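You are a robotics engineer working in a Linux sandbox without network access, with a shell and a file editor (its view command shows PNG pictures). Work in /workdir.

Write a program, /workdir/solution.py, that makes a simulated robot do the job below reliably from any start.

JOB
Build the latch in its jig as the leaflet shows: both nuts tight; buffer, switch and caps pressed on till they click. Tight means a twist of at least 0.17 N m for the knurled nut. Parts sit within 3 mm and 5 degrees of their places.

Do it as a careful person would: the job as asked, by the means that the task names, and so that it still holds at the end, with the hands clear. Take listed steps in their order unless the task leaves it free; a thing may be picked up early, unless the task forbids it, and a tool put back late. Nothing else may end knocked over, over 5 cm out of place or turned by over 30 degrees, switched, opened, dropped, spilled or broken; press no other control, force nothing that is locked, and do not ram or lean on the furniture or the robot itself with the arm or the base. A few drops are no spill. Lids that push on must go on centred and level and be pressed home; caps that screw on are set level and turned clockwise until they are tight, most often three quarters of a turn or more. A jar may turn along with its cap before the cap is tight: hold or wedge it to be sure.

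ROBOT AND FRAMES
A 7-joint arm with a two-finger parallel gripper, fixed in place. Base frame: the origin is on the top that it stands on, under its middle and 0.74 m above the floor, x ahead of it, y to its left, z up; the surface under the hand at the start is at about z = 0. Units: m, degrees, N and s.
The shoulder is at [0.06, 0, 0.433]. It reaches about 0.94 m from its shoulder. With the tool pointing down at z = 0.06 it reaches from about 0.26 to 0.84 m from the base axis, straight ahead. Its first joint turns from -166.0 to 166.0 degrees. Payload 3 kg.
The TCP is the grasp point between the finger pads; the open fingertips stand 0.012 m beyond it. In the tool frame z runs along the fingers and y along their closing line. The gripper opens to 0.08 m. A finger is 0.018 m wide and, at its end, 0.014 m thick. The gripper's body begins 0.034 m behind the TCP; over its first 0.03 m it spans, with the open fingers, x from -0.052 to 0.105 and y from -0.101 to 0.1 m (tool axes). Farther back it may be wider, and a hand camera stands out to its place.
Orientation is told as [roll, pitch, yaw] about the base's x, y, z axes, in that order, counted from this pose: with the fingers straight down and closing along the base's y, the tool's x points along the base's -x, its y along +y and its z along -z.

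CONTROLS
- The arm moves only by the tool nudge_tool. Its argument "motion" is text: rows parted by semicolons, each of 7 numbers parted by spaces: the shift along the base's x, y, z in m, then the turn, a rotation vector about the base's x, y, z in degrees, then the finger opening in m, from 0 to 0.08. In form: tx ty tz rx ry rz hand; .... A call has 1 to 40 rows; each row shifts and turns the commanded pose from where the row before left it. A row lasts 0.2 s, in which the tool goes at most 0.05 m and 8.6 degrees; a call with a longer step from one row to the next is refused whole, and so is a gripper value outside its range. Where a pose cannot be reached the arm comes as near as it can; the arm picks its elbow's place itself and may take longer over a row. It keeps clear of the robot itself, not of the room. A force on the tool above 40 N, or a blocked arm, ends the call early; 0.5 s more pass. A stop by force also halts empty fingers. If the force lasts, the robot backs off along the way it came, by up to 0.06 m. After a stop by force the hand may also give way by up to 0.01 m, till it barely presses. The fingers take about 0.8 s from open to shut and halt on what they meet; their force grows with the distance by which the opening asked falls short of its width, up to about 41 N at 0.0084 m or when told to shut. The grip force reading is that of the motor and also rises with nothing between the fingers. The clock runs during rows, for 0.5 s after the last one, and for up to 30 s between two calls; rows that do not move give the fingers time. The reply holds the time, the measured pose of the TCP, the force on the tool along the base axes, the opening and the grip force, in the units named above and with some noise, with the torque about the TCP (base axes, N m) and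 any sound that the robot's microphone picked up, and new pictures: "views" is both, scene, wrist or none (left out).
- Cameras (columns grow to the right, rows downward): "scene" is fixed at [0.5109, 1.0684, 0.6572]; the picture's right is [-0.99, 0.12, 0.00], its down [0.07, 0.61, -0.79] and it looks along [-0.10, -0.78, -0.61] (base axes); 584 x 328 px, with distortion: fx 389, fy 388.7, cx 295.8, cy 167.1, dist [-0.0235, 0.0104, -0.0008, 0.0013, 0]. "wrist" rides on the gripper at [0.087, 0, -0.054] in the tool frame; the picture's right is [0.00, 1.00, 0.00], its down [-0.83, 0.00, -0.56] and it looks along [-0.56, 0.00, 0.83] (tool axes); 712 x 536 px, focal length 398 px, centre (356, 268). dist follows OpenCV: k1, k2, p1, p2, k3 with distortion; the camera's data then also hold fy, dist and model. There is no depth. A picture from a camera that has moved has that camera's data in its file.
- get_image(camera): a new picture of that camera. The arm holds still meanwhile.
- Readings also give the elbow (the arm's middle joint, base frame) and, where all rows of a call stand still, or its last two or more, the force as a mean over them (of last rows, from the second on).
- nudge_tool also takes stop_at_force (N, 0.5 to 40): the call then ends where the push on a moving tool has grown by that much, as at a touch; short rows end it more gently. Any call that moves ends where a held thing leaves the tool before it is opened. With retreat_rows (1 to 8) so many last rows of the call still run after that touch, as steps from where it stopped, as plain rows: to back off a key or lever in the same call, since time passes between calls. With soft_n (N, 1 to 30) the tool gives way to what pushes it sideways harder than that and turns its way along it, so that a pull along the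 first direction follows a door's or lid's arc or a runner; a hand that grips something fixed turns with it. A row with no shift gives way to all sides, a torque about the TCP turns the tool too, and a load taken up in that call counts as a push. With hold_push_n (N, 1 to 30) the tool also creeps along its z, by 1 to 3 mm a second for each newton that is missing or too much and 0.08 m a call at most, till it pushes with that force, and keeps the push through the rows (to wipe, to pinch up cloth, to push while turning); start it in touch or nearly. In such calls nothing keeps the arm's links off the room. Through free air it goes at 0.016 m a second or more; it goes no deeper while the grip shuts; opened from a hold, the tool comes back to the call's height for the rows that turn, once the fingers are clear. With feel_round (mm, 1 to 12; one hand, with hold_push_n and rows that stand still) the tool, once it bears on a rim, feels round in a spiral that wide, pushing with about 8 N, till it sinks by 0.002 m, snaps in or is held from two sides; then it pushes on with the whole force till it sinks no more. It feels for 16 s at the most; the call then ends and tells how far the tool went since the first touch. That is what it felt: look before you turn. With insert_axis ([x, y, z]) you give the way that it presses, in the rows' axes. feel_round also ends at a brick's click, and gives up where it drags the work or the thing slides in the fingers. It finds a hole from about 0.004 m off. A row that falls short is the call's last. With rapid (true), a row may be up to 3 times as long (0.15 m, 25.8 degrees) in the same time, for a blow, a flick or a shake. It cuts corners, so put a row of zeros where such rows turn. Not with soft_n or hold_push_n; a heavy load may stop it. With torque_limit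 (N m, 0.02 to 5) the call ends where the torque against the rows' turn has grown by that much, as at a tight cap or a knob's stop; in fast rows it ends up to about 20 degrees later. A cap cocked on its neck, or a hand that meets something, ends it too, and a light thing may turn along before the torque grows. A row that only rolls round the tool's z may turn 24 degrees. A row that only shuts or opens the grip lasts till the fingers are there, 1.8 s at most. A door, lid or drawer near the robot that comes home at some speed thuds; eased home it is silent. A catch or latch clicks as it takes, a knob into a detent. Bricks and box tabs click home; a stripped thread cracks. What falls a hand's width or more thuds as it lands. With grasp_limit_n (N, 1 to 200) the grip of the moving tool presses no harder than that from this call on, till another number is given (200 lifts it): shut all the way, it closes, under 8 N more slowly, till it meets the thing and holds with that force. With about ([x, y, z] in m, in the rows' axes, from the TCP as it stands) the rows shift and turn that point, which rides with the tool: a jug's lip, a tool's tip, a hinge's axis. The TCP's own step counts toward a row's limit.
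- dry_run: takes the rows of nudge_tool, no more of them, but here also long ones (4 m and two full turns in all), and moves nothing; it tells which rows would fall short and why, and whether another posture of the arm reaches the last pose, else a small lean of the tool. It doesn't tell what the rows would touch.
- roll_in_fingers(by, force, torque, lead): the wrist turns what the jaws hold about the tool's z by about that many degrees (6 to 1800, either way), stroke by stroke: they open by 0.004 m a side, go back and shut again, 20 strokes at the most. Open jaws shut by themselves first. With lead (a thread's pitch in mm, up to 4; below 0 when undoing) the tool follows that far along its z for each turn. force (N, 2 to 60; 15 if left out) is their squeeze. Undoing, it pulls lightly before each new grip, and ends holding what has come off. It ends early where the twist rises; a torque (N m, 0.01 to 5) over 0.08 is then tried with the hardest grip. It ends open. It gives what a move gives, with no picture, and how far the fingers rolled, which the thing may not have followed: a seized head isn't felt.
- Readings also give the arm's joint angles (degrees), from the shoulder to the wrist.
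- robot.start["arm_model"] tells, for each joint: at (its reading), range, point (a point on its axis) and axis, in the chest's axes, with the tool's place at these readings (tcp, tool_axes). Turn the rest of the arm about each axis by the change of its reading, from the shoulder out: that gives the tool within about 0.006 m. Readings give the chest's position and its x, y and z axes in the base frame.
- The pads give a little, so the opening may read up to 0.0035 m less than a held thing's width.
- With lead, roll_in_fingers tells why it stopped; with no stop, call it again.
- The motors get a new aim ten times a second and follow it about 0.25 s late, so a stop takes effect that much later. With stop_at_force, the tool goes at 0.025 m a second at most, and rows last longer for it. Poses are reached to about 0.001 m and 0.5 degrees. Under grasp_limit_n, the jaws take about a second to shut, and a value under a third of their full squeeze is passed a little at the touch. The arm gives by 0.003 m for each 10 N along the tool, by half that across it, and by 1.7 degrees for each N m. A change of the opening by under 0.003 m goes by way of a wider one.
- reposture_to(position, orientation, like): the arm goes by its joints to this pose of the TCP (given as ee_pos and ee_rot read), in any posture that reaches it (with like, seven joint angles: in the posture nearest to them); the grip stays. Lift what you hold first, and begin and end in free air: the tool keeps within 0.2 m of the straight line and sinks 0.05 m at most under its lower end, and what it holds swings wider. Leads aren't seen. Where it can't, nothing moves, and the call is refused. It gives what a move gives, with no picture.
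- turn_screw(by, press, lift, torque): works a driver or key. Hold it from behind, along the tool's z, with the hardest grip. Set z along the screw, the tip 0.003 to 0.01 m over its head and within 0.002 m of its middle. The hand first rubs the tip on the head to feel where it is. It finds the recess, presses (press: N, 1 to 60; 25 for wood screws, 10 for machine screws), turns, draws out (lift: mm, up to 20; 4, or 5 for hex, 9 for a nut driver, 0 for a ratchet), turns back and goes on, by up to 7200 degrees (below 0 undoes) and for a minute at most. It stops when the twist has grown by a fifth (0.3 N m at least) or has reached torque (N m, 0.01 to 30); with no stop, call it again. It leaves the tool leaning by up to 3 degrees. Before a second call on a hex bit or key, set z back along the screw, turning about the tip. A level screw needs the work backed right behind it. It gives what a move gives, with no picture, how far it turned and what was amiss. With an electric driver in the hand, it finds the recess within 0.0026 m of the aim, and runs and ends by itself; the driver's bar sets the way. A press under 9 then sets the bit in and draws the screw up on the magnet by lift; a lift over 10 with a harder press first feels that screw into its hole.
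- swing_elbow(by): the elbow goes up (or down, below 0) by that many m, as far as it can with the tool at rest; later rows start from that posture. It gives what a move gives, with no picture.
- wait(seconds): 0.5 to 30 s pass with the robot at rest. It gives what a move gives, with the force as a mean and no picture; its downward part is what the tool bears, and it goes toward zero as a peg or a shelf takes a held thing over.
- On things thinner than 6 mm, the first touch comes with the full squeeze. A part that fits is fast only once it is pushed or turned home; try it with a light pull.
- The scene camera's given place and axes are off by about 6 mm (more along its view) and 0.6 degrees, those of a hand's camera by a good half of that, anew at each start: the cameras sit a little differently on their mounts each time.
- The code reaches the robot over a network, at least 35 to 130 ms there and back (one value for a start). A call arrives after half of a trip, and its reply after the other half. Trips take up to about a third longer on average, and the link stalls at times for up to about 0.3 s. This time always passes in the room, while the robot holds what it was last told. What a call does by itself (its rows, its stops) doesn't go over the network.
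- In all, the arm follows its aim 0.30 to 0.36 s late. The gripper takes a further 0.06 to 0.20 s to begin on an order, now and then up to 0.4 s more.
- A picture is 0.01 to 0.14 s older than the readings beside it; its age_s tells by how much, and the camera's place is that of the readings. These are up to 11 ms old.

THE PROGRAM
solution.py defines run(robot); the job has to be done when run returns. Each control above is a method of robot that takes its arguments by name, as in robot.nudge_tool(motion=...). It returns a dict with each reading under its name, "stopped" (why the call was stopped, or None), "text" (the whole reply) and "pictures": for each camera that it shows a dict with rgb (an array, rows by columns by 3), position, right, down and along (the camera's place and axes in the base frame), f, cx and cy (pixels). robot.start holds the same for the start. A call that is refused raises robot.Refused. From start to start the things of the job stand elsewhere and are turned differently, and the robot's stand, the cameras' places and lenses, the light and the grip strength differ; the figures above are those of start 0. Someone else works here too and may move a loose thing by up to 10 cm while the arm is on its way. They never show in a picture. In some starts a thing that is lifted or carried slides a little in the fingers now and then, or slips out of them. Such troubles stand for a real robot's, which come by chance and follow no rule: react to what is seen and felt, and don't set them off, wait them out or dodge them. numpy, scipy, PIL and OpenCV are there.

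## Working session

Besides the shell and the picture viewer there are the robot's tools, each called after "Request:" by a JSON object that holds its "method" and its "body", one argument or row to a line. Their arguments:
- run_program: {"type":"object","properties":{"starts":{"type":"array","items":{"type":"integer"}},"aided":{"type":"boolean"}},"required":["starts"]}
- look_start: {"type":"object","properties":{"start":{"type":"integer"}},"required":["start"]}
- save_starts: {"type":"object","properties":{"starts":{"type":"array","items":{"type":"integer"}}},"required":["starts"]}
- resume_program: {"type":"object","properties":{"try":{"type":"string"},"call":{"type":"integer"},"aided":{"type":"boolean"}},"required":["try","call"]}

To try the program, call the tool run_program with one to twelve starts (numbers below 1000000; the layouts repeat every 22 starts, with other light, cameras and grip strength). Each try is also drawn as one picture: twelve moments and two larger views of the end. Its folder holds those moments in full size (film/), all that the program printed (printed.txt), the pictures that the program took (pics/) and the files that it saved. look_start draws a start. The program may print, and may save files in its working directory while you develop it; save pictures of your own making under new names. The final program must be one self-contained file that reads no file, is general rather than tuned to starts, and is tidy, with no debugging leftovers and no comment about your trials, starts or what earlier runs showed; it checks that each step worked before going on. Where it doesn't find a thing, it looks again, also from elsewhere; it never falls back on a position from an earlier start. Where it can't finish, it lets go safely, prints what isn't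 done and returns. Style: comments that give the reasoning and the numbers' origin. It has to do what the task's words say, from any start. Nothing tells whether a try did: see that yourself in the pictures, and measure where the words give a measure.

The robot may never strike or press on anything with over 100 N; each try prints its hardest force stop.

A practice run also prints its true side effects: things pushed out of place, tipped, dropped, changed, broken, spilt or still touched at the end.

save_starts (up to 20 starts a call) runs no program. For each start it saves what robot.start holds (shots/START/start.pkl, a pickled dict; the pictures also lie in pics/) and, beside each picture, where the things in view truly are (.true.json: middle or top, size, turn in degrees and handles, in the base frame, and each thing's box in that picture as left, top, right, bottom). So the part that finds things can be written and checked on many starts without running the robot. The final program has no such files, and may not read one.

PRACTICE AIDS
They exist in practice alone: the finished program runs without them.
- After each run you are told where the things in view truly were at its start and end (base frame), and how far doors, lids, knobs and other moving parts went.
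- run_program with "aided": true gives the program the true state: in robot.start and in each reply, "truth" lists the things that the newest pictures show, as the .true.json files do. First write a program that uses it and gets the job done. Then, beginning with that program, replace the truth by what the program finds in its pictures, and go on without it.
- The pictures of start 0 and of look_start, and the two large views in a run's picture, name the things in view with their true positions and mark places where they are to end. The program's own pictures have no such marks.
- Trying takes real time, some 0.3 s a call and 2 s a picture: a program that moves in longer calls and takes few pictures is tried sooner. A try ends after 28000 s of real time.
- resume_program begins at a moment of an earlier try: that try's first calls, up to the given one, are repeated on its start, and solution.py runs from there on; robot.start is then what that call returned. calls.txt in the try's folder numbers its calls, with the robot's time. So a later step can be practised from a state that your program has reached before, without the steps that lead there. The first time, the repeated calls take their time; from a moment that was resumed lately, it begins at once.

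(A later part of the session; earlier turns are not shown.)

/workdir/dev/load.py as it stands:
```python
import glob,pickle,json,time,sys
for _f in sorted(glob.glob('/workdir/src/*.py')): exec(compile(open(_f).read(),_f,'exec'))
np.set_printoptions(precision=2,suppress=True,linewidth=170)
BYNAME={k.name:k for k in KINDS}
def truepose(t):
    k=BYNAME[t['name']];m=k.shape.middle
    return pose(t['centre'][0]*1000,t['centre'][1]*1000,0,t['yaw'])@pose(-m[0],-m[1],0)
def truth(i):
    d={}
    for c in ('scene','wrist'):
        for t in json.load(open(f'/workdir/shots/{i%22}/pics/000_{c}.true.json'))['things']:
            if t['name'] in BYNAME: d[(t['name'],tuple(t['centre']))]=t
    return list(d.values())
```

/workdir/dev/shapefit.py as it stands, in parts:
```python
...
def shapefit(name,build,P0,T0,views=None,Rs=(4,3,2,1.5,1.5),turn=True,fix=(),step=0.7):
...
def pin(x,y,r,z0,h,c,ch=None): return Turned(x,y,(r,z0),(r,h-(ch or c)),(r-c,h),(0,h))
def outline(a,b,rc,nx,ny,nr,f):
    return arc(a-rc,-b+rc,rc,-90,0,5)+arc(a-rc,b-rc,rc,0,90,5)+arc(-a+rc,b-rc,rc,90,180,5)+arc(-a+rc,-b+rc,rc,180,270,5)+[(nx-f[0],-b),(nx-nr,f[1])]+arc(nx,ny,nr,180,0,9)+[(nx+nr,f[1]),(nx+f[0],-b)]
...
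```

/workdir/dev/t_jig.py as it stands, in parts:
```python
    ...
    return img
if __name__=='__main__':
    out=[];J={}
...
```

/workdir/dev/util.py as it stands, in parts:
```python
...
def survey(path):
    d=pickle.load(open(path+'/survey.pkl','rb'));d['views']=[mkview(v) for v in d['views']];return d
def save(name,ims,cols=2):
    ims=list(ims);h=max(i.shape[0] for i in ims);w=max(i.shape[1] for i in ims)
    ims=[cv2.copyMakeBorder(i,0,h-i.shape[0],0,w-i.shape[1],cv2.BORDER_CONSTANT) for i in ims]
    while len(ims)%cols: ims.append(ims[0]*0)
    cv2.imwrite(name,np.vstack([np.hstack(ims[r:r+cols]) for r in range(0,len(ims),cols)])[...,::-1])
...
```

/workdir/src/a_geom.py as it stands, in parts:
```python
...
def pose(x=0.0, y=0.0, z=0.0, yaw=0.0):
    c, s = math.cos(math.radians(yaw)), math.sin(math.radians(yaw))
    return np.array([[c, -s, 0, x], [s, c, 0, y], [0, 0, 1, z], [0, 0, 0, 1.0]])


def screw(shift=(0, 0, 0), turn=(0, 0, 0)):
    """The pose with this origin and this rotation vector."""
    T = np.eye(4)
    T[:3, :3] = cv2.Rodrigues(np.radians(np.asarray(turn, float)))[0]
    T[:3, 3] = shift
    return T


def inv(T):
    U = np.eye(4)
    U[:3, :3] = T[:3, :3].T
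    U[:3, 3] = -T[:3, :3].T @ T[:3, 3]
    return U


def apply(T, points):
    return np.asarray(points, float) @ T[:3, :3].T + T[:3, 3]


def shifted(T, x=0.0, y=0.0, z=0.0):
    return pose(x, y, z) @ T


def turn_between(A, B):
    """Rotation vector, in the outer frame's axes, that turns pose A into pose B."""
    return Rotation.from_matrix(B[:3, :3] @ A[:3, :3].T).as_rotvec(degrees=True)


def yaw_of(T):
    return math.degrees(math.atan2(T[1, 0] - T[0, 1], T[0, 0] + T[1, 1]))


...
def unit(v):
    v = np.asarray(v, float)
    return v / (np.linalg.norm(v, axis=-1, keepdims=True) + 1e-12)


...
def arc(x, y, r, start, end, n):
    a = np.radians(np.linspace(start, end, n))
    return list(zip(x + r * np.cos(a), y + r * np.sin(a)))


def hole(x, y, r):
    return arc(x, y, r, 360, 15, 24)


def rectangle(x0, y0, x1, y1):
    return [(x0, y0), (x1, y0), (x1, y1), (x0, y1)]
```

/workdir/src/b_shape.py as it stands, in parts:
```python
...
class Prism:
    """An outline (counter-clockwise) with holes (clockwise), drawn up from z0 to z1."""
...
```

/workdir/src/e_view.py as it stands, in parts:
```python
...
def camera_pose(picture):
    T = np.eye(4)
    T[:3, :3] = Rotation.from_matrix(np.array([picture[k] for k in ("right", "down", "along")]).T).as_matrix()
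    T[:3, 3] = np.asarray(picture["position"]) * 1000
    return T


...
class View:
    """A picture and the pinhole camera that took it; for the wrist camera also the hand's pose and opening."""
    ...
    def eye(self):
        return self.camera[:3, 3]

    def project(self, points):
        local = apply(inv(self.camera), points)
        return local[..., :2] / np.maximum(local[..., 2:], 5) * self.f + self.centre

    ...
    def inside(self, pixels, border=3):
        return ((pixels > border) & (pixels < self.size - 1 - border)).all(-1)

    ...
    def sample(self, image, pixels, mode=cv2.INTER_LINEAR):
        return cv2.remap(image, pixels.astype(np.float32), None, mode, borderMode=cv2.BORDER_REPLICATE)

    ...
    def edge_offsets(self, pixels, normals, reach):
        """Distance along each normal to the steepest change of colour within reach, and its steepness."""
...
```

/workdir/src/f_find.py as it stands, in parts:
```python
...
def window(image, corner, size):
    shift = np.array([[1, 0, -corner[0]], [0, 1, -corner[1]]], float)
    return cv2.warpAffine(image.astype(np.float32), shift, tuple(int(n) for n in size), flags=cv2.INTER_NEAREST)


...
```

```bash
cd /workdir; cat > /tmp/t.py <<'EOF'
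exec(open('/workdir/dev/util.py').read())
for t in truth(0): print(t['name'],t['size'],np.round(BYNAME[t['name']].shape.high-BYNAME[t['name']].shape.low,1))
EOF
python3 /tmp/t.py | sort -u; cat > dev/ba2.py <<'EOF'
exec(open('/workdir/dev/util.py').read())
from scipy.optimize import least_squares
def poly(P,z,n):
    P=np.asarray(P,float);Q=np.roll(P,-1,0);s=np.linspace(.06,.94,n)[None,:,None]
    X=(P[:,None]*(1-s)+Q[:,None]*s).reshape(-1,2);T=unit(np.repeat(Q-P,n,0))
    return np.c_[X,np.full(len(X),z)],np.c_[T,np.zeros(len(T))]
def run(V,J,M,free):
    # x: jig xy yaw | a b h l0 l1 m0 m1 lh | mount 6 | f | k1 | zscale..
    x0=np.r_[J[0,3],J[1,3],yaw_of(J),104.5,51.6,20,-45,45,-50,-37,20.3,M[:3,3],turn_between(np.eye(4),M),0,0]
    G=[v.camera@inv(M) for v in V]
    def model(x):
        a,b,h,l0,l1,m0,m1,lh=x[3:11];T=pose(x[0],x[1],0,x[2])
        X,Tn=poly(rectangle(l0,m0,l1,m1),lh,25);X2,T2=poly(rectangle(-a,-b,a,b),h,30)
        return apply(T,np.r_[X,X2]),np.r_[Tn,T2]@T[:3,:3].T
    def proj(k,X,x):
        c=apply(inv(G[k]@screw(x[11:14],x[14:17])),X);p=c[:,:2]/c[:,2:]
        p=p*(1+x[18]/100*(p**2).sum(1,keepdims=True))
        return p*398.1*(1+x[17]/100)+(356,268)
    x=x0.copy()
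    for R in (6,4,3,2,2):
        C=[]
        X,T=model(x)
        for k,v in enumerate(V):
            uv=proj(k,X,x);t=unit(proj(k,X+0.1*T,x)-uv);n=t[:,::-1]*(1,-1)
            d,g=v.edge_offsets(uv,n,R)
            keep=((v.eye-X)*np.c_[T[:,1],-T[:,0],0*T[:,0]]).sum(1)<0;keep[:100]=True
            ok=keep&(g>6)&v.inside(uv,5)&(v.sample(cv2.dilate(v.blind,np.ones((25,25))),uv[None],0)[0]==0)&(apply(inv(v.camera),X)[:,2]>20)
            C.append((ok,(uv+n*d[:,None])[ok],n[ok]))
        w=np.full(len(x),1e-2);w[17]=1e-2 if 'f' in free else 1e3;w[18]=1e-2 if 'k' in free else 1e3
        def res(x,split=False):
            X,T=model(x);r=[((proj(k,X[c[0]],x)-c[1])*c[2]).sum(1) for k,c in enumerate(C)]
            return r if split else np.concatenate(r+[(x-x0)*w])
        x=least_squares(res,x,loss='cauchy',f_scale=max(.3,R/6),x_scale='jac').x
    r=res(x,True)
    print(free,x,'\n   ',[(len(a),float(np.round(np.median(np.abs(a)),2))) for a in r if len(a)>20])
if __name__=='__main__':
  for st in (0,2,8,21):
    d=survey(f'runs/011_start{st}')
    for free in ('','f','fk'): run(d['views'],d['jig'],d['mount'],free)
EOF
python3 dev/ba2.py
```

```text
back plate [0.146, 0.058, 0.037] [146.8  58.   37.4]
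coil spring [0.019, 0.019, 0.009] [19.  19.   8.7]
cover plate [0.146, 0.058, 0.02] [146.8  58.   20.5]
flanged bush [0.02, 0.02, 0.02] [20.  20.  19.6]
forked claw [0.052, 0.043, 0.009] [52.  43.1  9. ]
knurled nut [0.025, 0.025, 0.015] [24.2 24.2 15. ]
pawl [0.045, 0.034, 0.027] [44.9 33.7 27.3]
push cap [0.016, 0.016, 0.014] [16.  16.  14.5]
release lever [0.051, 0.061, 0.021] [52.1 60.7 20.6]
rubber buffer [0.014, 0.014, 0.015] [14.  14.  15.1]
sensor switch [0.024, 0.013, 0.016] [24.  12.6 15.9]
spacer sleeve [0.014, 0.014, 0.02] [14.  14.  19.6]
 [ 480.71  296.5  -135.    104.57   51.61   20.02  -45.01   44.84  -51.01  -37.21   21.17    3.55    0.76    1.32    0.03    0.06   -0.09   -0.     -0.  ] 
    [(166, 0.17), (116, 0.12), (172, 0.33), (93, 0.36), (137, 0.52), (172, 0.16), (136, 0.2), (67, 0.32), (178, 0.19), (30, 0.41), (54, 0.25)]
f [ 480.7   296.5  -134.99  104.54   51.59   20.1   -45.02   44.79  -50.99  -37.18   21.24    3.58    0.83    1.46    0.04    0.05   -0.09   -0.1     0.  ] 
    [(166, 0.19), (116, 0.11), (172, 0.31), (92, 0.32), (137, 0.49), (172, 0.19), (136, 0.2), (67, 0.29), (178, 0.23), (30, 0.42), (54, 0.16)]
fk [ 480.68  296.49 -135.    104.52   51.62   20.2   -44.97   44.74  -51.02  -37.18   21.35    3.48    0.95    1.49    0.06    0.07   -0.09   -0.25    0.22] 
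    [(166, 0.19), (116, 0.12), (172, 0.28), (92, 0.3), (137, 0.49), (172, 0.18), (136, 0.2), (67, 0.27), (178, 0.24), (30, 0.32), (54, 0.19)]
 [ 480.39  225.79 -134.99  104.45   51.52   20.12  -45.24   44.73  -50.09  -37.07   21.23    2.88   -2.02   -5.08    0.3    -0.03   -0.3     0.      0.  ] 
    [(176, 0.17), (129, 0.11), (172, 0.22), (105, 0.19), (134, 0.47), (158, 0.56), (55, 0.22), (104, 0.12), (72, 0.34), (53, 0.07), (149, 0.25), (23, 0.18), (100, 0.37), (64, 0.33)]
f [ 480.28  225.92 -134.99  104.61   51.41   19.71  -45.3    44.79  -50.04  -36.97   20.82    2.76   -2.58   -6.14    0.2     0.01   -0.29    0.66   -0.  ] 
    [(176, 0.28), (129, 0.19), (173, 0.22), (105, 0.12), (134, 0.53), (158, 0.62), (55, 0.14), (104, 0.18), (72, 0.31), (52, 0.1), (149, 0.19), (23, 0.31), (100, 0.4), (64, 0.28)]
fk [ 480.26  225.89 -134.99  104.56   51.41   19.74  -45.33   44.75  -50.04  -36.98   20.83    2.76   -2.56   -6.16    0.2     0.01   -0.29    0.66   -0.  ] 
    [(176, 0.26), (129, 0.2), (173, 0.21), (105, 0.12), (134, 0.5), (158, 0.62), (55, 0.15), (104, 0.17), (72, 0.31), (52, 0.09), (149, 0.2), (23, 0.27), (100, 0.29), (64, 0.26)]
 [ 480.49   84.83 -134.98  104.54   51.54   19.86  -45.23   44.8   -50.02  -37.02   20.81    0.12    2.46   -1.16   -0.21   -0.15    0.3    -0.     -0.  ] 
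    [(164, 0.1), (173, 0.17), (140, 0.2), (163, 0.24), (186, 0.41), (158, 0.34), (66, 0.77), (96, 0.17), (149, 0.29), (83, 0.18), (31, 0.42)]
f [ 480.44   84.77 -134.97  104.4    51.52   20.03  -45.29   44.71  -50.    -37.01   20.9     0.07    2.68   -0.55   -0.16   -0.13    0.29   -0.35    0.  ] 
    [(164, 0.12), (173, 0.17), (140, 0.22), (163, 0.24), (186, 0.36), (158, 0.37), (68, 0.51), (96, 0.23), (149, 0.23), (83, 0.15), (31, 0.2)]
fk [ 480.45   84.77 -134.97  104.42   51.54   20.    -45.28   44.72  -50.02  -37.01   20.89    0.08    2.69   -0.54   -0.16   -0.14    0.29   -0.38    0.05] 
    [(164, 0.12), (173, 0.16), (140, 0.21), (163, 0.25), (186, 0.36), (158, 0.37), (67, 0.54), (96, 0.22), (149, 0.2), (83, 0.14), (31, 0.27)]
 [ 551.38  225.88 -135.01  104.77   51.59   20.04  -45.12   44.84  -50.08  -37.07   21.07   -2.89    3.63    4.33   -0.23    0.09    0.09    0.      0.  ] 
    [(168, 0.22), (127, 0.18), (135, 0.15), (101, 0.2), (136, 0.31), (173, 0.32), (78, 0.21), (54, 0.26), (114, 0.18), (187, 0.3), (123, 0.14)]
f [ 551.38  225.9  -135.02  104.81   51.62   19.94  -45.13   44.87  -50.09  -37.08   21.09   -2.85    3.69    3.49   -0.2     0.07    0.09    0.46   -0.  ] 
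    [(168, 0.2), (127, 0.19), (135, 0.21), (101, 0.23), (136, 0.24), (173, 0.27), (78, 0.21), (53, 0.37), (114, 0.24), (187, 0.32), (123, 0.12)]
fk [ 551.4   225.89 -135.02  104.82   51.64   19.94  -45.12   44.87  -50.11  -37.1    21.09   -2.87    3.66    3.51   -0.21    0.08    0.1     0.44   -0.02] 
    [(168, 0.2), (127, 0.16), (135, 0.23), (101, 0.25), (136, 0.39), (173, 0.21), (78, 0.2), (53, 0.44), (114, 0.2), (187, 0.32), (123, 0.12)]
```

```bash
cd /workdir; cat dev/shapefit.py; cat > /tmp/t.py <<'EOF'
exec(open('/workdir/dev/util.py').read())
d=survey('runs/011_start0');V=d['views'][:6]
ims=[]
for k,p in [(0,(-104.5,-51.5,20)),(0,(-45,-45,20)),(1,(104.5,51.5,20)),(3,(104.5,-51.5,20)),(3,(104.5,51.5,20)),(3,(57,15,25))]:
    v=V[k];u=v.project(apply(d['jig'],p)).astype(int);print(u)
    c=np.dstack([window(v.rgb[...,i],u-40,(80,80)) for i in range(3)]).astype(np.uint8)
    ims.append(cv2.resize(c,None,fx=6,fy=6,interpolation=cv2.INTER_CUBIC))
save('/tmp/c2.png',ims,3)
EOF
python3 /tmp/t.py
```

```text
import sys; sys.path.insert(0,'/workdir/dev')
exec(open('/workdir/src/a_geom.py').read());exec(open('/workdir/src/b_shape.py').read())
from meas import campose,proj,search,pickle
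np.set_printoptions(precision=2,suppress=True,linewidth=170)
cal=np.load('/workdir/dev/cal0.npy')
L=pickle.load(open('/workdir/runs/005_start0/views0.pkl','rb'))+pickle.load(open('/workdir/runs/006_start0/views1.pkl','rb'))
def shapefit(name,build,P0,T0,views=None,Rs=(4,3,2,1.5,1.5),turn=True,fix=(),step=0.7):
    views=[l['pic'] for l in L if l['name']==name] if views is None else views
    keys=[k for k in P0 if k not in fix];sizes=[np.size(P0[k]) for k in keys]
    x0=np.r_[T0,np.concatenate([np.ravel(P0[k]) for k in keys])].astype(float);x=x0+np.random.RandomState(0).randn(len(x0))*1e-2
    def unpack(x):
        d=dict(P0);i=3
        for k,n in zip(keys,sizes): d[k]=x[i:i+n].reshape(np.shape(P0[k])) if np.ndim(P0[k]) else x[i];i+=n
        return d
    def pts(x): return apply(pose(x[0],x[1],0,x[2]),np.vstack([s.edges(step) for s in build(**unpack(x))])[:,:3])
    imgs=[cv2.GaussianBlur(v['rgb'].astype(np.float32),(0,0),0.7) for v in views]
    for R in Rs:
        S=Shape(*build(**unpack(x)),step=step);T=pose(x[0],x[1],0,x[2]);X=pts(x)
        D=[]
        for j in range(len(x)):
            e=np.eye(len(x))[j]*1e-5;Y=pts(x+e)
            D.append((Y-X)/1e-5 if Y.shape==X.shape else (X-pts(x-e))/1e-5)
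        D=np.array(D);J=[];r=[];ov=[]
        for v,img in zip(views,imgs):
            Rc,t=campose(v,cal);k,outl=S.seen_edges(apply(inv(T),t*1000))
            uv=proj(v,X[k]/1000,cal);tt=unit(proj(v,(X[k]+0.1*S.tangent[k]@T[:3,:3].T)/1000,cal)-uv);nr=np.c_[tt[:,1],-tt[:,0]]
            d,g=search(img,uv,nr,R);ok=(g>6)&(uv[:,0]>4)&(uv[:,0]<707)&(uv[:,1]>4)&(uv[:,1]<531)&~((uv[:,1]>380)&((uv[:,0]<195)|(uv[:,0]>490)))
            c=(X[k]-t*1000)@Rc;G=(v['f']/c[:,2:]*np.c_[nr,-(nr*c[:,:2]).sum(1)/c[:,2]])@Rc.T
            J.append(np.einsum('jnk,nk->nj',D[:,k],G)[ok]);r.append(d[ok]);ov.append((uv,ok))
        J=np.vstack(J);r=np.concatenate(r);W=np.ones(len(x))*1.0;W[:3]=0.01
        if not turn: W[2]=1e6
        dx=np.zeros(len(x))
        for it in range(8):
            w=1/(1+((r-J@dx)/max(0.4,R/4))**2)
            dx=np.linalg.solve((J.T*w)@J+np.diag(W),(J.T*w)@r+W*(x0-x))
        x=x+dx
    print(name,len(r),'med %.2f'%np.median(np.abs(r)),x[:3],{k:np.round(v,2).tolist() for k,v in unpack(x).items() if k not in fix})
    return x,ov,views
def pin(x,y,r,z0,h,c,ch=None): return Turned(x,y,(r,z0),(r,h-(ch or c)),(r-c,h),(0,h))
def outline(a,b,rc,nx,ny,nr,f):
    return arc(a-rc,-b+rc,rc,-90,0,5)+arc(a-rc,b-rc,rc,0,90,5)+arc(-a+rc,b-rc,rc,90,180,5)+arc(-a+rc,-b+rc,rc,180,270,5)+[(nx-f[0],-b),(nx-nr,f[1])]+arc(nx,ny,nr,180,0,9)+[(nx+nr,f[1]),(nx+f[0],-b)]
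if __name__=='__main__':
    shapefit('back',lambda a,b,rc,n,f,t,H,W,S,s,V,v,B,p:[Prism(0,t,outline(a,b,rc,*n,f),*[hole(*h) for h in H]),Prism(t,W[4],rectangle(*W[:4]))]+[pin(*q,s[0],t,s[1],s[2]) for q in S]+[pin(*q,v[0],t,v[1],v[2]) for q in V]+[pin(*q,p[0],t,p[1],p[2]) for q in B],
      dict(a=73.2,b=29.,rc=6.,n=[-4.3,-11.7,6.7],f=[12,-21.],t=3.,H=[[-45.3,19.3,4.7],[57.5,15.3,4.7]],W=[-31,26.2,46,29,18.],S=[[-62,9.5],[60.5,-13]],s=[2.9,37,1.],V=[[-28.5,2.3],[30.2,6.3]],v=[2.9,34,1.],B=[[-4.3,17.7],[-63.2,-17],[-51,-17]],p=[2.5,10,0.8]),[457,548,-99],Rs=(6,5,4,3,2,1.5,1.5))
    shapefit('cover',lambda a,b,rc,n,f,t,H,W:[Prism(0,t,outline(a,b,rc,*n,f),*[hole(*h) for h in H]),Prism(t,W[4],rectangle(*W[:4]))],
      dict(a=73.2,b=29.,rc=6.,n=[-4.3,-11.7,6.7],f=[12,-21.],t=3.,H=[[-62,9.3,4],[60.5,-13.3,4],[-28.5,2.1,4],[30.2,6.1,4],[17,-10.1,5.8]],W=[-22,26,18,29,20.]),[259,149,-121])
    shapefit('claw',lambda O,t,H:[Prism(0,t,O,hole(*H))],dict(O=[(-26.2,7.3),(-24.2,-2),(-15,-11.5),(-6,-18.8),(4,-21.8),(24,-21.6),(26,-18.8),(26,-13.3),(9.7,-13.3),(6.5,-11),(5.4,-6.7),(6.5,-2.5),(9.7,-0.4),(21,-0.3),(22.7,2.3),(20,8),(5.5,13.2),(-3.5,19.2),(-12.2,21.2),(-21.2,17.2)],t=9.,H=[-12.4,7.2,7.2]),[630,275,109])
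    shapefit('pawl',lambda O,t,H,r,p:[Prism(0,t,arc(H[0],H[1],r,0,160,10)+[tuple(o) for o in O],hole(*H)),pin(p[0],p[1],p[2],t,p[3],p[4])],dict(O=[(-13,-10),(-22.3,-10),(-22.3,-13),(-17.5,-17),(-7,-17),(14,-3.5),(21,-5),(23,0.5)],t=9.,H=[5,5.2,7.2],r=11.7,p=[-9,-11.8,2.5,27,0.8]),[362,320,72],Rs=(6,5,4,3,2,1.5,1.5))
    shapefit('lever',lambda t,d,e,r,h,W:[Prism(0,t,arc(-d,0,r[0],98,262,9)+arc(0,0,r[1],262,272,2)+arc(e,0,r[2],272,448,9)+arc(0,0,r[1],88,98,2),hole(0,0,h[0]),hole(-d,0,h[1])),Prism(t,W[4],rectangle(*W[:4]))],dict(t=3.5,d=21.,e=41.,r=[6.3,9,7.],h=[3.9,3.6],W=[30,-1.5,46,1.5,21]),[*apply(pose(263,-150,0,120),[-6.3,-8.2,0])[:2],170.5],views=[L[i]['pic'] for i in (27,28,29)],Rs=(6,5,4,3,2,1.5,1.5))
    shapefit('switch',lambda a,b,h:[Prism(0,h,rectangle(-a,-b,a,b))],dict(a=12.,b=6.4,h=15.),[405,137,-166])
    for n,c,r,h in (('buffer',[607,530,0],7,15),('cap',[559,445,0],8,14.5)):
        shapefit(n,lambda r,h,c,d:[pin(0,0,r,0,h,c,d)],dict(r=r,h=h,c=1.5,d=2.),c,turn=False)
    shapefit('sleeve',lambda r,h,b:[Turned(0,0,(r,0),(r,h),(b,h),(b,0))],dict(r=7.,h=20.,b=3.4),[654,429,0],turn=False)
    shapefit('spring',lambda r,h,b:[Turned(0,0,(r,0),(r,h),(b,h),(b,0))],dict(r=9.5,h=9.,b=7.2),[399,403,0],turn=False)
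    shapefit('bush',lambda R,t,r,h,b,c:[Turned(0,0,(R,0),(R,t),(r,t),(r,h-c),(r-c,h),(b,h),(b,0))],dict(R=10.,t=2.,r=6.3,h=20.,b=3.3,c=0.8),[711,427,0],turn=False)
    shapefit('nut',lambda R,t,r,h,b:[Turned(0,0,(r,0),(r,t),(R,t),(R,h),(b,h),(b,0))],dict(R=12.2,t=4.,r=8.,h=15.,b=3.6),[442,86,0],turn=False)
    shapefit('jig',lambda a,b,h,l,P,p,S,s:[Prism(0,h,rectangle(-a,-b,a,b)),Prism(h,l[4],rectangle(*l[:4]))]+[pin(*q,p[0],h,p[1],p[2]) for q in P]+[pin(*S,s[0],h,s[1],s[2])],dict(a=105.6,b=52.2,h=19.8,l=[-45.5,-50.6,45.3,-37.5,20.9],P=[[-45.3,19.3],[57.5,15.3]],p=[4.2,31,1.5],S=[-4.3,-11.7],s=[5,41,1.5]),[480.66,296.66,224.85],Rs=(6,5,4,3,2,1.5,1.5))
[445 193]
[304 195]
[189 276]
[452 309]
[352  74]
[277 235]
```

View /tmp/c2.png

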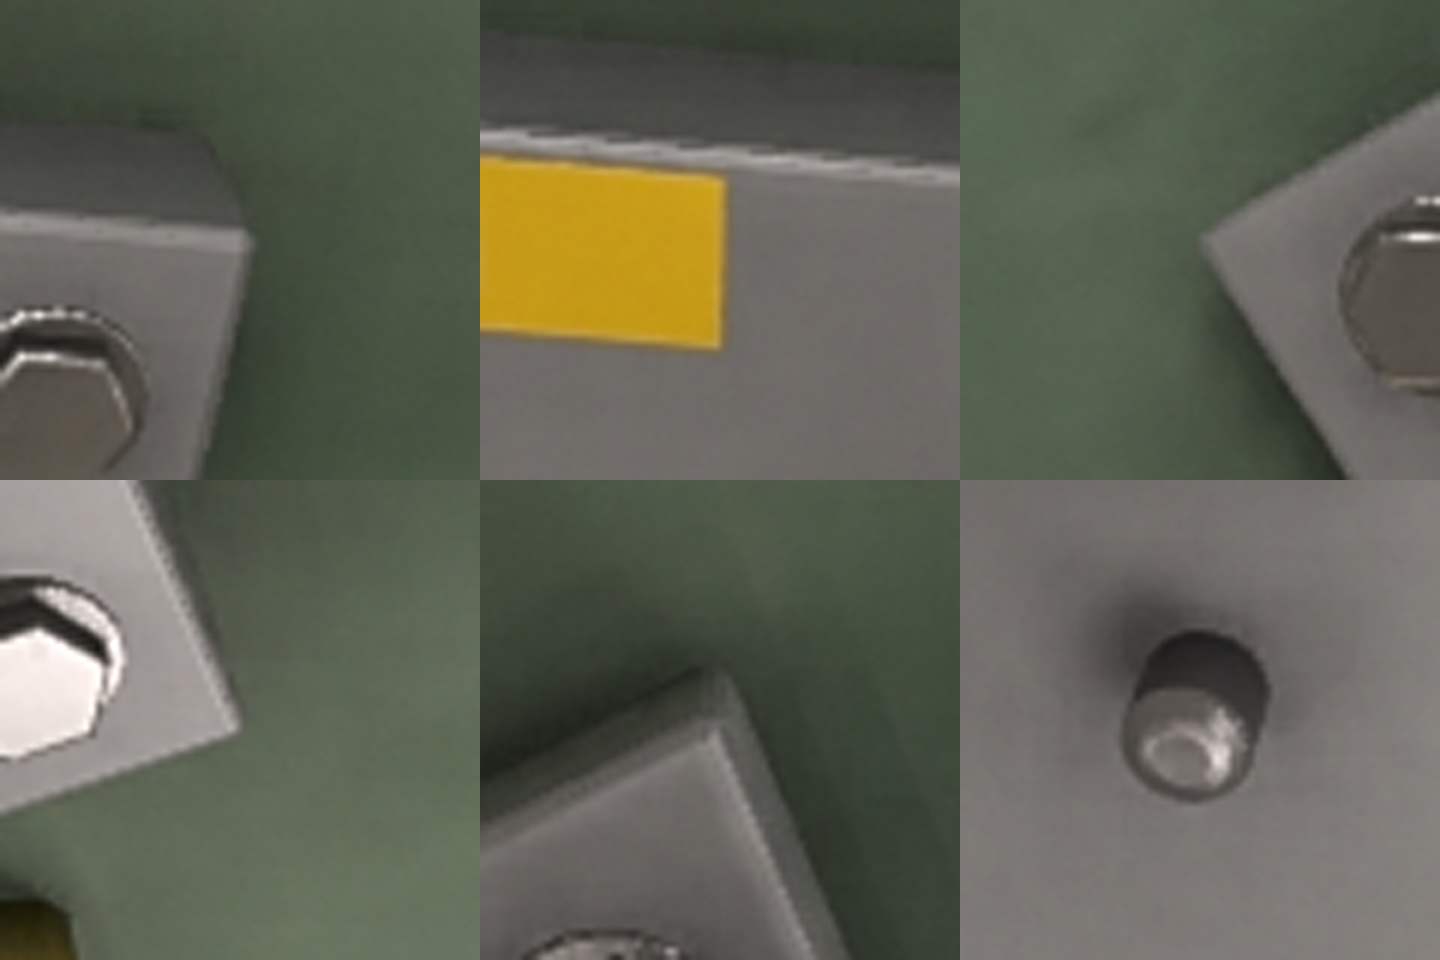

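```bash
cd /workdir; cat > dev/ba3.py <<'EOF'
exec(open('/workdir/dev/util.py').read())
from scipy.optimize import least_squares
def poly(P,z,n):
    P=np.asarray(P,float);Q=np.roll(P,-1,0);s=np.linspace(.06,.94,n)[None,:,None]
    X=(P[:,None]*(1-s)+Q[:,None]*s).reshape(-1,2);T=unit(np.repeat(Q-P,n,0))
    return np.c_[X,np.full(len(X),z)],np.c_[T,np.zeros(len(T))]
UP=np.array([0,0,1.])
def model(x,eye):
    a,b,h,l0,l1,m0,m1,lh,rho=x[:9]
    X,T=poly(rectangle(l0,m0,l1,m1),lh,25);K=[np.ones(len(X),bool)];Xs=[X];Ts=[T]
    X,T=poly(rectangle(-a+rho,-b+rho,a-rho,b-rho),h-rho,30);o=np.cross(T,UP)
    n=unit(np.cross(T,eye-X));n*=np.sign((n*o).sum(1))[:,None]
    Xs.append(X+rho*n);Ts.append(T);K.append(((eye-X)*o).sum(1)<-5)
    for c,r,top in ((x[9:11],x[15],7),(x[11:13],x[15],7),(x[13:15],x[16],14)):
        c=np.r_[c,h];e=unit((eye-c)*(1,1,0));s=np.cross(UP,e)
        for sg in (1,-1):
            z=np.linspace(1,top,6)[:,None];Xs.append(c+sg*r*s+z*UP);Ts.append(np.tile(UP,(6,1)));K.append(np.full(6,unit(eye-c)[2]<.95))
        t=np.radians(np.linspace(-70,70,10))[:,None];Xs.append(c+r*(np.cos(t)*e+np.sin(t)*s));Ts.append(-np.sin(t)*e+np.cos(t)*s);K.append(np.full(10,unit(eye-c)[2]<.95))
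    return np.vstack(Xs),np.vstack(Ts),np.concatenate(K)
def run(sets,freef=False,per=False):
    x0=np.r_[104.8,51.8,20.2,-45,45,-50,-37,21,1.0,-45.3,19,56.9,15,-4.2,-11.9,4,5,0]
    n0=len(x0);Vs=[]
    for V,J,M in sets:
        i=len(x0);x0=np.r_[x0,J[0,3],J[1,3],yaw_of(J),M[:3,3],turn_between(np.eye(4),M)]
        Vs+=[(v,v.camera@inv(M),i) for v in V]
    def cam(k,x): v,G,i=Vs[k];return inv(pose(x[i],x[i+1],0,x[i+2]))@G@screw(x[i+3:i+6],x[i+6:i+9])
    def proj(C,X,x):
        c=apply(inv(C),X);return c[:,:2]/c[:,2:]*398.1*(1+x[17]/100)+(356,268)
    x=x0.copy()
    for R in (6,4,2.5,2):
        C=[]
        for k,(v,G,i) in enumerate(Vs):
            c=cam(k,x);X,T,keep=model(x,c[:3,3])
            uv=proj(c,X,x);t=unit(proj(c,X+0.1*T,x)-uv);n=t[:,::-1]*(1,-1)
            d,g=v.edge_offsets(uv,n,R)
            ok=keep&(g>6)&v.inside(uv,5)&~((uv[:,1]>365)&(np.abs(uv[:,0]-356)>120))&(apply(inv(c),X)[:,2]>20)
            C.append((ok,(uv+n*d[:,None])[ok],n[ok]))
        w=np.full(len(x),1e-2);w[17]=1e-2 if freef else 1e3
        def res(x,split=False):
            r=[]
            for k,c in enumerate(C):
                cm=cam(k,x);r.append(((proj(cm,model(x,cm[:3,3])[0][c[0]],x)-c[1])*c[2]).sum(1))
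            return r if split else np.concatenate(r+[(x-x0)*w])
        x=least_squares(res,x,loss='cauchy',f_scale=max(.3,R/6),x_scale='jac',max_nfev=8).x
    r=res(x,True);print(x[:n0]);print(x[n0:].reshape(-1,9))
    print([(len(a),float(np.round(np.median(np.abs(a)),2))) for a in r if len(a)>20])
    if per:
      for k,c in enumerate(C):
        if c[0].sum()<100: continue
        cm=cam(k,x);X=model(x,cm[:3,3])[0][c[0]];v,G,i=Vs[k];Rj=pose(yaw=x[i+2])
        f=lambda y:np.r_[((proj(shifted(cm,*y),X,x)-c[1])*c[2]).sum(1),y*.01]
        s=least_squares(f,np.zeros(3),loss='cauchy',f_scale=.3);print(k,G[:3,3],apply(Rj,s.x),round(float(np.median(np.abs(s.fun))),2))
    return x
if __name__=='__main__':
    d=survey('runs/011_start0')
    L=pickle.load(open('runs/005_start0/views0.pkl','rb'))+pickle.load(open('runs/006_start0/views1.pkl','rb'))
    V2=[View(l['pic'],camera_pose(l['pic'])@d['mount']) for l in L if l['name']=='jig']
    x=run([(d['views'][:6]+V2,d['jig'],d['mount'])],per=True)
    np.save('/workdir/dev/cal0b.npy',x[-6:])
    S=[survey(f'runs/011_start{s}') for s in (2,3,8,21)]
    x=run([(d['views'][:6],d['jig'],d['mount']) for d in S],per=True)
EOF
python3 dev/ba3.py
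```

```text
[104.68  51.78  20.36 -45.14  44.71 -50.17 -37.18  20.74   1.52 -45.22  18.91  56.71  14.89  -4.26 -12.06   3.96   4.93   0.  ]
[[ 480.7   296.5  -135.      3.21    0.33    1.6    -0.05    0.13   -0.05]]
[(232, 0.3), (181, 0.24), (216, 0.16), (135, 0.22), (173, 0.5), (194, 0.45), (254, 0.18), (228, 0.28), (237, 0.35), (240, 0.11), (248, 0.17), (194, 0.42), (193, 0.23), (252, 0.25), (253, 0.41), (226, 0.35)]
0 [438.1 419.3 176.5] [ 0.1  -0.03 -0.25] 0.15
1 [394.1 245.1 192.4] [ 0.11  0.12 -0.2 ] 0.16
2 [465.6 233.6 144.8] [ 0.05  0.02 -0.06] 0.12
3 [451.8 168.8 153.2] [-0.09 -0.25  0.13] 0.11
4 [553.4 335.6 186.6] [-0.26 -0.01 -0.48] 0.29
5 [522.8 299.2 186.5] [0.29 0.01 0.08] 0.21
6 [406.2 339.7 156.3] [ 0.08 -0.05 -0.24] 0.16
7 [391.3 271.2 157.5] [-0.08 -0.05 -0.14] 0.11
8 [432.  208.8 156.6] [-0.09 -0.06  0.34] 0.15
9 [501.4 194.2 156.6] [-0.05  0.03 -0.02] 0.11
10 [563.7 234.8 156.8] [ 0.01 -0.01 -0.03] 0.13
11 [495.  282.3 175.2] [-0.07 -0.01  0.24] 0.24
12 [477.6 277.  175.8] [ 0.08 -0.09  0.03] 0.16
13 [476.5 294.5 174.4] [-0.03 -0.08  0.02] 0.19
14 [389.1 205.  101.9] [ 0.05 -0.24  0.18] 0.13
15 [458.3 169.3 102.3] [-0.21 -0.09  0.17] 0.14
[104.81  51.88  20.76 -45.07  44.84 -50.17 -37.14  21.07   1.77 -45.09  18.96  56.84  14.97  -4.14 -12.03   3.96   4.93   0.  ]
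[[ 480.58  225.9  -135.      2.34   -2.36   -5.29    0.2     0.14   -0.24]
 [ 179.87  500.08  -89.89   -0.98    0.09    3.5     0.14    0.09    0.12]
 [ 480.63   84.81 -134.98    0.      2.64   -1.36   -0.18   -0.1     0.25]
 [ 551.4   225.83 -135.06   -2.97    4.09    4.33   -0.06    0.11    0.12]]
[(242, 0.14), (172, 0.13), (217, 0.15), (144, 0.17), (168, 0.38), (202, 0.28), (236, 0.14), (165, 0.19), (204, 0.22), (144, 0.22), (158, 0.49), (218, 0.37), (192, 0.16), (215, 0.1), (184, 0.17), (171, 0.16), (230, 0.36), (215, 0.2), (229, 0.15), (176, 0.15), (179, 0.19), (151, 0.21), (202, 0.31), (195, 0.2)]
0 [453.8 355.2 176.4] [ 0.04 -0.06 -0.13] 0.12
1 [398.4 174.7 193.7] [ 0.    0.01 -0.07] 0.12
2 [457.  167.2 144.7] [-0.02 -0.06  0.1 ] 0.13
3 [445.8  90.4 153.3] [ 0.08  0.08 -0.11] 0.15
4 [556.5 256.3 184.9] [0.03 0.03 0.03] 0.37
5 [533.2 211.8 185. ] [-0.03 -0.01  0.15] 0.25
6 [ 60.4 565.8 176.5] [0.02 0.03 0.03] 0.11
7 [153.8 405.9 194. ] [0.04 0.05 0.  ] 0.16
8 [208.2 445.3 144.2] [-0.05  0.03 -0.15] 0.16
9 [249.  388.1 153.2] [ 0.04 -0.04 -0.12] 0.13
10 [203.9 582.3 187.5] [-0.07 -0.45 -0.07] 0.27
11 [215.5 533.3 186.4] [-0.15  0.06  0.21] 0.17
12 [470.  237.  177.3] [-0.05 -0.11 -0.06] 0.14
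13 [392.4  46.6 192.3] [-0.04 -0.03  0.14] 0.08
14 [422.1  55.1 144.9] [ 0.01  0.07 -0.04] 0.16
15 [415.5 -47.2 152.7] [ 0.04  0.33 -0.28] 0.1
16 [543.  114.9 187.6] [0.19 0.06 0.09] 0.26
17 [533.2  45.5 186.4] [ 0.07 -0.1   0.03] 0.19
18 [521.7 369.4 178.3] [-0.08 -0.15 -0.18] 0.13
19 [463.2 188.  192.3] [ 0.06  0.07 -0.07] 0.14
20 [517.9 180.5 145.3] [ 0.09  0.09 -0.07] 0.17
21 [508.1 101.1 151.6] [-0.05 -0.13  0.17] 0.19
22 [619.7 268.8 187.5] [ 0.05 -0.02  0.15] 0.31
23 [599.9 220.5 184.6] [ 0.02 -0.01 -0.06] 0.19
```

```bash
cd /workdir; python3 - <<'EOF'
import numpy as np
c=np.load('dev/cal0b.npy');np.save('dev/cal0c.npy',np.r_[c[:3]/1000,np.radians(c[3:]),0])
s=open('dev/shapefit.py').read()
s=s.replace("cal0.npy","cal0c.npy").replace("exec(open('/workdir/src/b_shape.py').read())","exec(open('/workdir/src/b_shape.py').read())\nZ0=float(sys.argv[1])")
s=s.replace("pose(x[0],x[1],0,x[2])","pose(x[0],x[1],Z0,x[2])")
open('dev/shapefit.py','w').write(s)
EOF
python3 dev/shapefit.py 0.3 | cut -c1-640; python3 dev/shapefit.py -0.3 | head -2 | cut -c1-560;  python3 dev/shapefit.py 0.9 | head -2| cut -c1-560
```

```text
back 16778 med 0.44 [457.2  548.07 -98.81] {'a': 72.9, 'b': 28.76, 'rc': 6.0, 'n': [-4.01, -11.73, 6.51], 'f': [11.71, -20.66], 't': 2.72, 'H': [[-45.18, 18.99, 4.72], [57.1, 14.88, 4.79]], 'W': [-35.71, 26.2, 45.57, 28.63, 20.66], 'S': [[-61.13, 9.02], [59.87, -12.9]], 's': [2.89, 37.32, 0.99], 'V': [[-28.08, 1.99], [29.93, 6.1]], 'v': [2.93, 34.44, 1.22], 'B': [[-4.08, 16.73], [-61.77, -17.2], [-49.85, -17.19]], 'p': [1.89, 10.08, 0.0]}
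cover 7097 med 0.31 [ 259.    149.25 -120.95] {'a': 72.58, 'b': 28.58, 'rc': 5.94, 'n': [-4.12, -11.96, 6.92], 'f': [11.89, -20.82], 't': 2.94, 'H': [[-61.04, 9.0, 4.0], [59.93, -13.02, 3.93], [-28.08, 2.01, 3.98], [29.92, 6.0, 3.96], [16.86, -9.95, 5.84]], 'W': [-22.05, 26.8, 17.73, 28.59, 20.62]}
claw 1800 med 0.37 [629.89 274.98 109.03] {'O': [[-25.69, 6.99], [-23.82, -1.93], [-15.11, -11.38], [-5.86, -18.65], [4.02, -21.6], [23.69, -21.47], [25.49, -18.72], [25.68, -13.03], [9.86, -13.02], [6.74, -10.88], [5.3, -6.65], [6.49, -2.69], [9.51, -0.56], [20.8, -0.02], [22.45, 2.02], [19.85, 8.0], [5.69, 13.02], [-3.39, 19.06], [-12.18, 20.99], [-21.02, 16.92]], 't': 8.79, 'H': [-12.2, 7.18, 7.05]}
pawl 2043 med 0.40 [361.88 319.82  72.97] {'O': [[-13.37, -8.86], [-21.97, -8.88], [-22.05, -12.32], [-17.14, -17.38], [-6.53, -17.27], [13.77, -3.81], [20.69, -5.49], [22.49, 0.18]], 't': 8.75, 'H': [4.88, 4.3, 7.07], 'r': 11.74, 'p': [-8.88, -12.08, 1.8, 25.71, -0.11]}
lever 1519 med 0.41 [ 273.28 -151.46  170.73] {'t': 2.74, 'd': 20.52, 'e': 40.08, 'r': [6.19, 9.18, 6.85], 'h': [3.82, 3.41], 'W': [29.65, -1.42, 44.39, 1.16, 20.64]}
switch 1698 med 0.40 [ 405.08  137.11 -166.  ] {'a': 11.79, 'b': 6.3, 'h': 15.81}
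buffer 514 med 0.35 [607.07 530.22  -0.  ] {'r': 6.94, 'h': 15.04, 'c': 1.52, 'd': 2.52}
cap 571 med 0.33 [559.22 445.42  -0.  ] {'r': 7.96, 'h': 14.51, 'c': 2.07, 'd': 3.04}
sleeve 709 med 0.31 [654.15 428.4   -0.  ] {'r': 6.98, 'h': 19.32, 'b': 3.29}
spring 928 med 0.41 [399.2  402.61   0.  ] {'r': 9.43, 'h': 8.43, 'b': 7.08}
bush 950 med 0.35 [711.3  426.65   0.  ] {'R': 9.92, 't': 1.43, 'r': 6.46, 'h': 19.44, 'b': 3.25, 'c': 0.87}
nut 779 med 0.50 [442.44  86.07   0.  ] {'R': 11.95, 't': 5.12, 'r': 8.0, 'h': 14.9, 'b': 3.5}
jig 13951 med 0.38 [480.65 296.56 225.04] {'a': 104.44, 'b': 51.59, 'h': 19.39, 'l': [-45.21, -50.07, 44.64, -37.11, 20.38], 'P': [[-45.08, 19.74], [56.88, 15.56]], 'p': [3.4, 28.59, 1.32], 'S': [-4.32, -12.0], 's': [4.94, 37.04, 1.71]}
back 16652 med 0.47 [457.11 548.07 -98.83] {'a': 72.91, 'b': 28.68, 'rc': 5.83, 'n': [-3.99, -11.71, 6.5], 'f': [11.73, -20.42], 't': 3.33, 'H': [[-45.23, 18.96, 4.74], [57.12, 14.98, 4.82]], 'W': [-35.73, 26.29, 45.56, 28.71, 21.26], 'S': [[-61.14, 9.08], [59.87, -12.8]], 's': [2.89, 37.92, 1.0], 'V': [[-28.09, 2.07], [29.92, 6.19]], 'v': [2.93, 35.03, 1.21], 'B': [[-4.09, 16.81], [-61.77, -17.13], [-49.86, -17.13]], 'p': [1.9, 10.68, 0.01]}
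cover 7026 med 0.30 [ 258.99  149.26 -120.96] {'a': 72.58, 'b': 28.58, 'rc': 5.94, 'n': [-4.12, -11.95, 6.92], 'f': [11.88, -20.79], 't': 3.53, 'H': [[-61.04, 9.0, 4.0], [59.93, -12.98, 3.92], [-28.07, 2.0, 3.98], [29.92, 6.0, 3.97], [16.86, -9.97, 5.85]], 'W': [-22.06, 26.81, 17.73, 28.6, 21.22]}
back 16765 med 0.42 [457.2  548.08 -98.79] {'a': 72.91, 'b': 28.92, 'rc': 6.23, 'n': [-3.98, -11.88, 6.47], 'f': [11.75, -20.99], 't': 2.11, 'H': [[-45.08, 18.83, 4.59], [57.05, 14.72, 4.68]], 'W': [-35.69, 26.19, 45.6, 28.61, 20.07], 'S': [[-61.12, 9.04], [59.88, -12.93]], 's': [2.89, 36.72, 0.99], 'V': [[-28.07, 2.01], [29.95, 6.08]], 'v': [2.93, 33.82, 1.18], 'B': [[-4.06, 16.74], [-61.76, -17.16], [-49.85, -17.17]], 'p': [1.9, 9.48, 0.01]}
cover 7158 med 0.32 [ 258.96  149.26 -120.96] {'a': 72.6, 'b': 28.59, 'rc': 5.93, 'n': [-4.12, -11.94, 6.91], 'f': [11.9, -20.84], 't': 2.29, 'H': [[-61.06, 8.99, 4.01], [59.93, -13.01, 3.92], [-28.09, 1.99, 3.99], [29.95, 6.0, 3.97], [16.86, -9.96, 5.85]], 'W': [-22.07, 26.84, 17.72, 28.64, 20.03]}
```

```bash
cd /workdir; cat > /tmp/t.py <<'EOF'
import sys;sys.argv=['',0.4]
src=open('/workdir/dev/shapefit.py').read();exec(src[:src.index("if __name__")])
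O=np.array([(-18.4,-13.4),(-27.1,-13.4),(-27.2,-16.7),(-22.3,-21.9),(-11.6,-21.8),(9.0,-8.2),(16.0,-9.8),(17.7,-4.1)])*.99
c=apply(pose(362,320,0,72),[4.75,5.05,0])
shapefit('pawl',lambda O,t,h,r,p:[Prism(0,t,arc(0,0,r,0,160,10)+[tuple(o) for o in O],hole(0,0,h)),pin(-13,-16,2.45,t,p[0],p[1])],dict(O=O.tolist(),t=9.,h=7.1,r=11.7,p=[27,0.9]),[c[0],c[1],72],Rs=(3,2,1.5,1.5,1.5))
C=np.array([[-25.69, 6.99], [-23.82, -1.93], [-15.11, -11.38], [-5.86, -18.65], [4.02, -21.6], [23.69, -21.47], [25.49, -18.72], [25.68, -13.03], [9.86, -13.02], [6.74, -10.88], [5.3, -6.65], [6.49, -2.69], [9.51, -0.56], [20.8, -0.02], [22.45, 2.02], [19.85, 8.0], [5.69, 13.02], [-3.39, 19.06], [-12.18, 20.99], [-21.02, 16.92]])-(-12.2,7.18)
print(np.round(C,1).tolist())
shapefit('back',lambda V,v,w,B,p:[Prism(0,2.5,outline(73,29,6,-4,-12,6.7,[11.8,-20.8]),hole(-45,19,4.75),hole(57,15,4.75)),Prism(2.5,20.5,rectangle(-35.7,26.3,45.6,28.8))]+[pin(*q,2.9,2.5,37.2,1) for q in [(-61,9),(60,-13)]]+[pin(-28,2,2.95,2.5,v[0],v[1]),pin(30,6,2.95,2.5,w[0],w[1])]+[pin(*q,p[0],2.5,p[1],p[2]) for q in B],
   dict(V=0.,v=[34.4,1.2],w=[37,1.2],B=[[-4,17],[-62,-17],[-50,-17]],p=[2.4,10.4,1.]),[457.2,548.07,-98.8],Rs=(2,1.5,1.5))
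shapefit('jig',lambda P,p,S,s:[Prism(0,19.7,rectangle(-104.4,-51.5,104.4,51.5)),Prism(19.7,20.4,rectangle(-45,-50.1,44.9,-37.1))]+[pin(*q,p[0],20,p[1],p[2]) for q in P]+[pin(*S,s[0],20,s[1],s[2])],dict(P=[[-45,19],[57,15]],p=[4.,29,1.6],S=[-4,-12.],s=[5,37,1.6]),[480.66,296.56,225],Rs=(2,1.5,1.5))
EOF
python3 /tmp/t.py
```

```text
pawl 2114 med 0.39 [359.21 325.72  72.57] {'O': [[-18.12, -13.29], [-26.69, -13.28], [-26.86, -16.65], [-21.89, -21.83], [-11.23, -21.65], [8.94, -8.05], [15.85, -9.68], [17.66, -3.97]], 't': 8.65, 'h': 7.06, 'r': 11.75, 'p': [27.03, 1.14]}
[[-13.5, -0.2], [-11.6, -9.1], [-2.9, -18.6], [6.3, -25.8], [16.2, -28.8], [35.9, -28.6], [37.7, -25.9], [37.9, -20.2], [22.1, -20.2], [18.9, -18.1], [17.5, -13.8], [18.7, -9.9], [21.7, -7.7], [33.0, -7.2], [34.6, -5.2], [32.0, 0.8], [17.9, 5.8], [8.8, 11.9], [0.0, 13.8], [-8.8, 9.7]]
back 17174 med 0.50 [457.22 548.15 -98.81] {'V': 0.0, 'v': [34.25, 1.16], 'w': [37.43, 1.08], 'B': [[-4.03, 16.69], [-61.72, -17.18], [-49.81, -17.23]], 'p': [1.95, 10.04, 0.03]}
jig 14626 med 0.44 [480.71 296.6  225.02] {'P': [[-45.18, 19.01], [56.78, 14.91]], 'p': [3.97, 29.0, 1.78], 'S': [-4.23, -12.02], 's': [4.94, 36.93, 1.7]}
```

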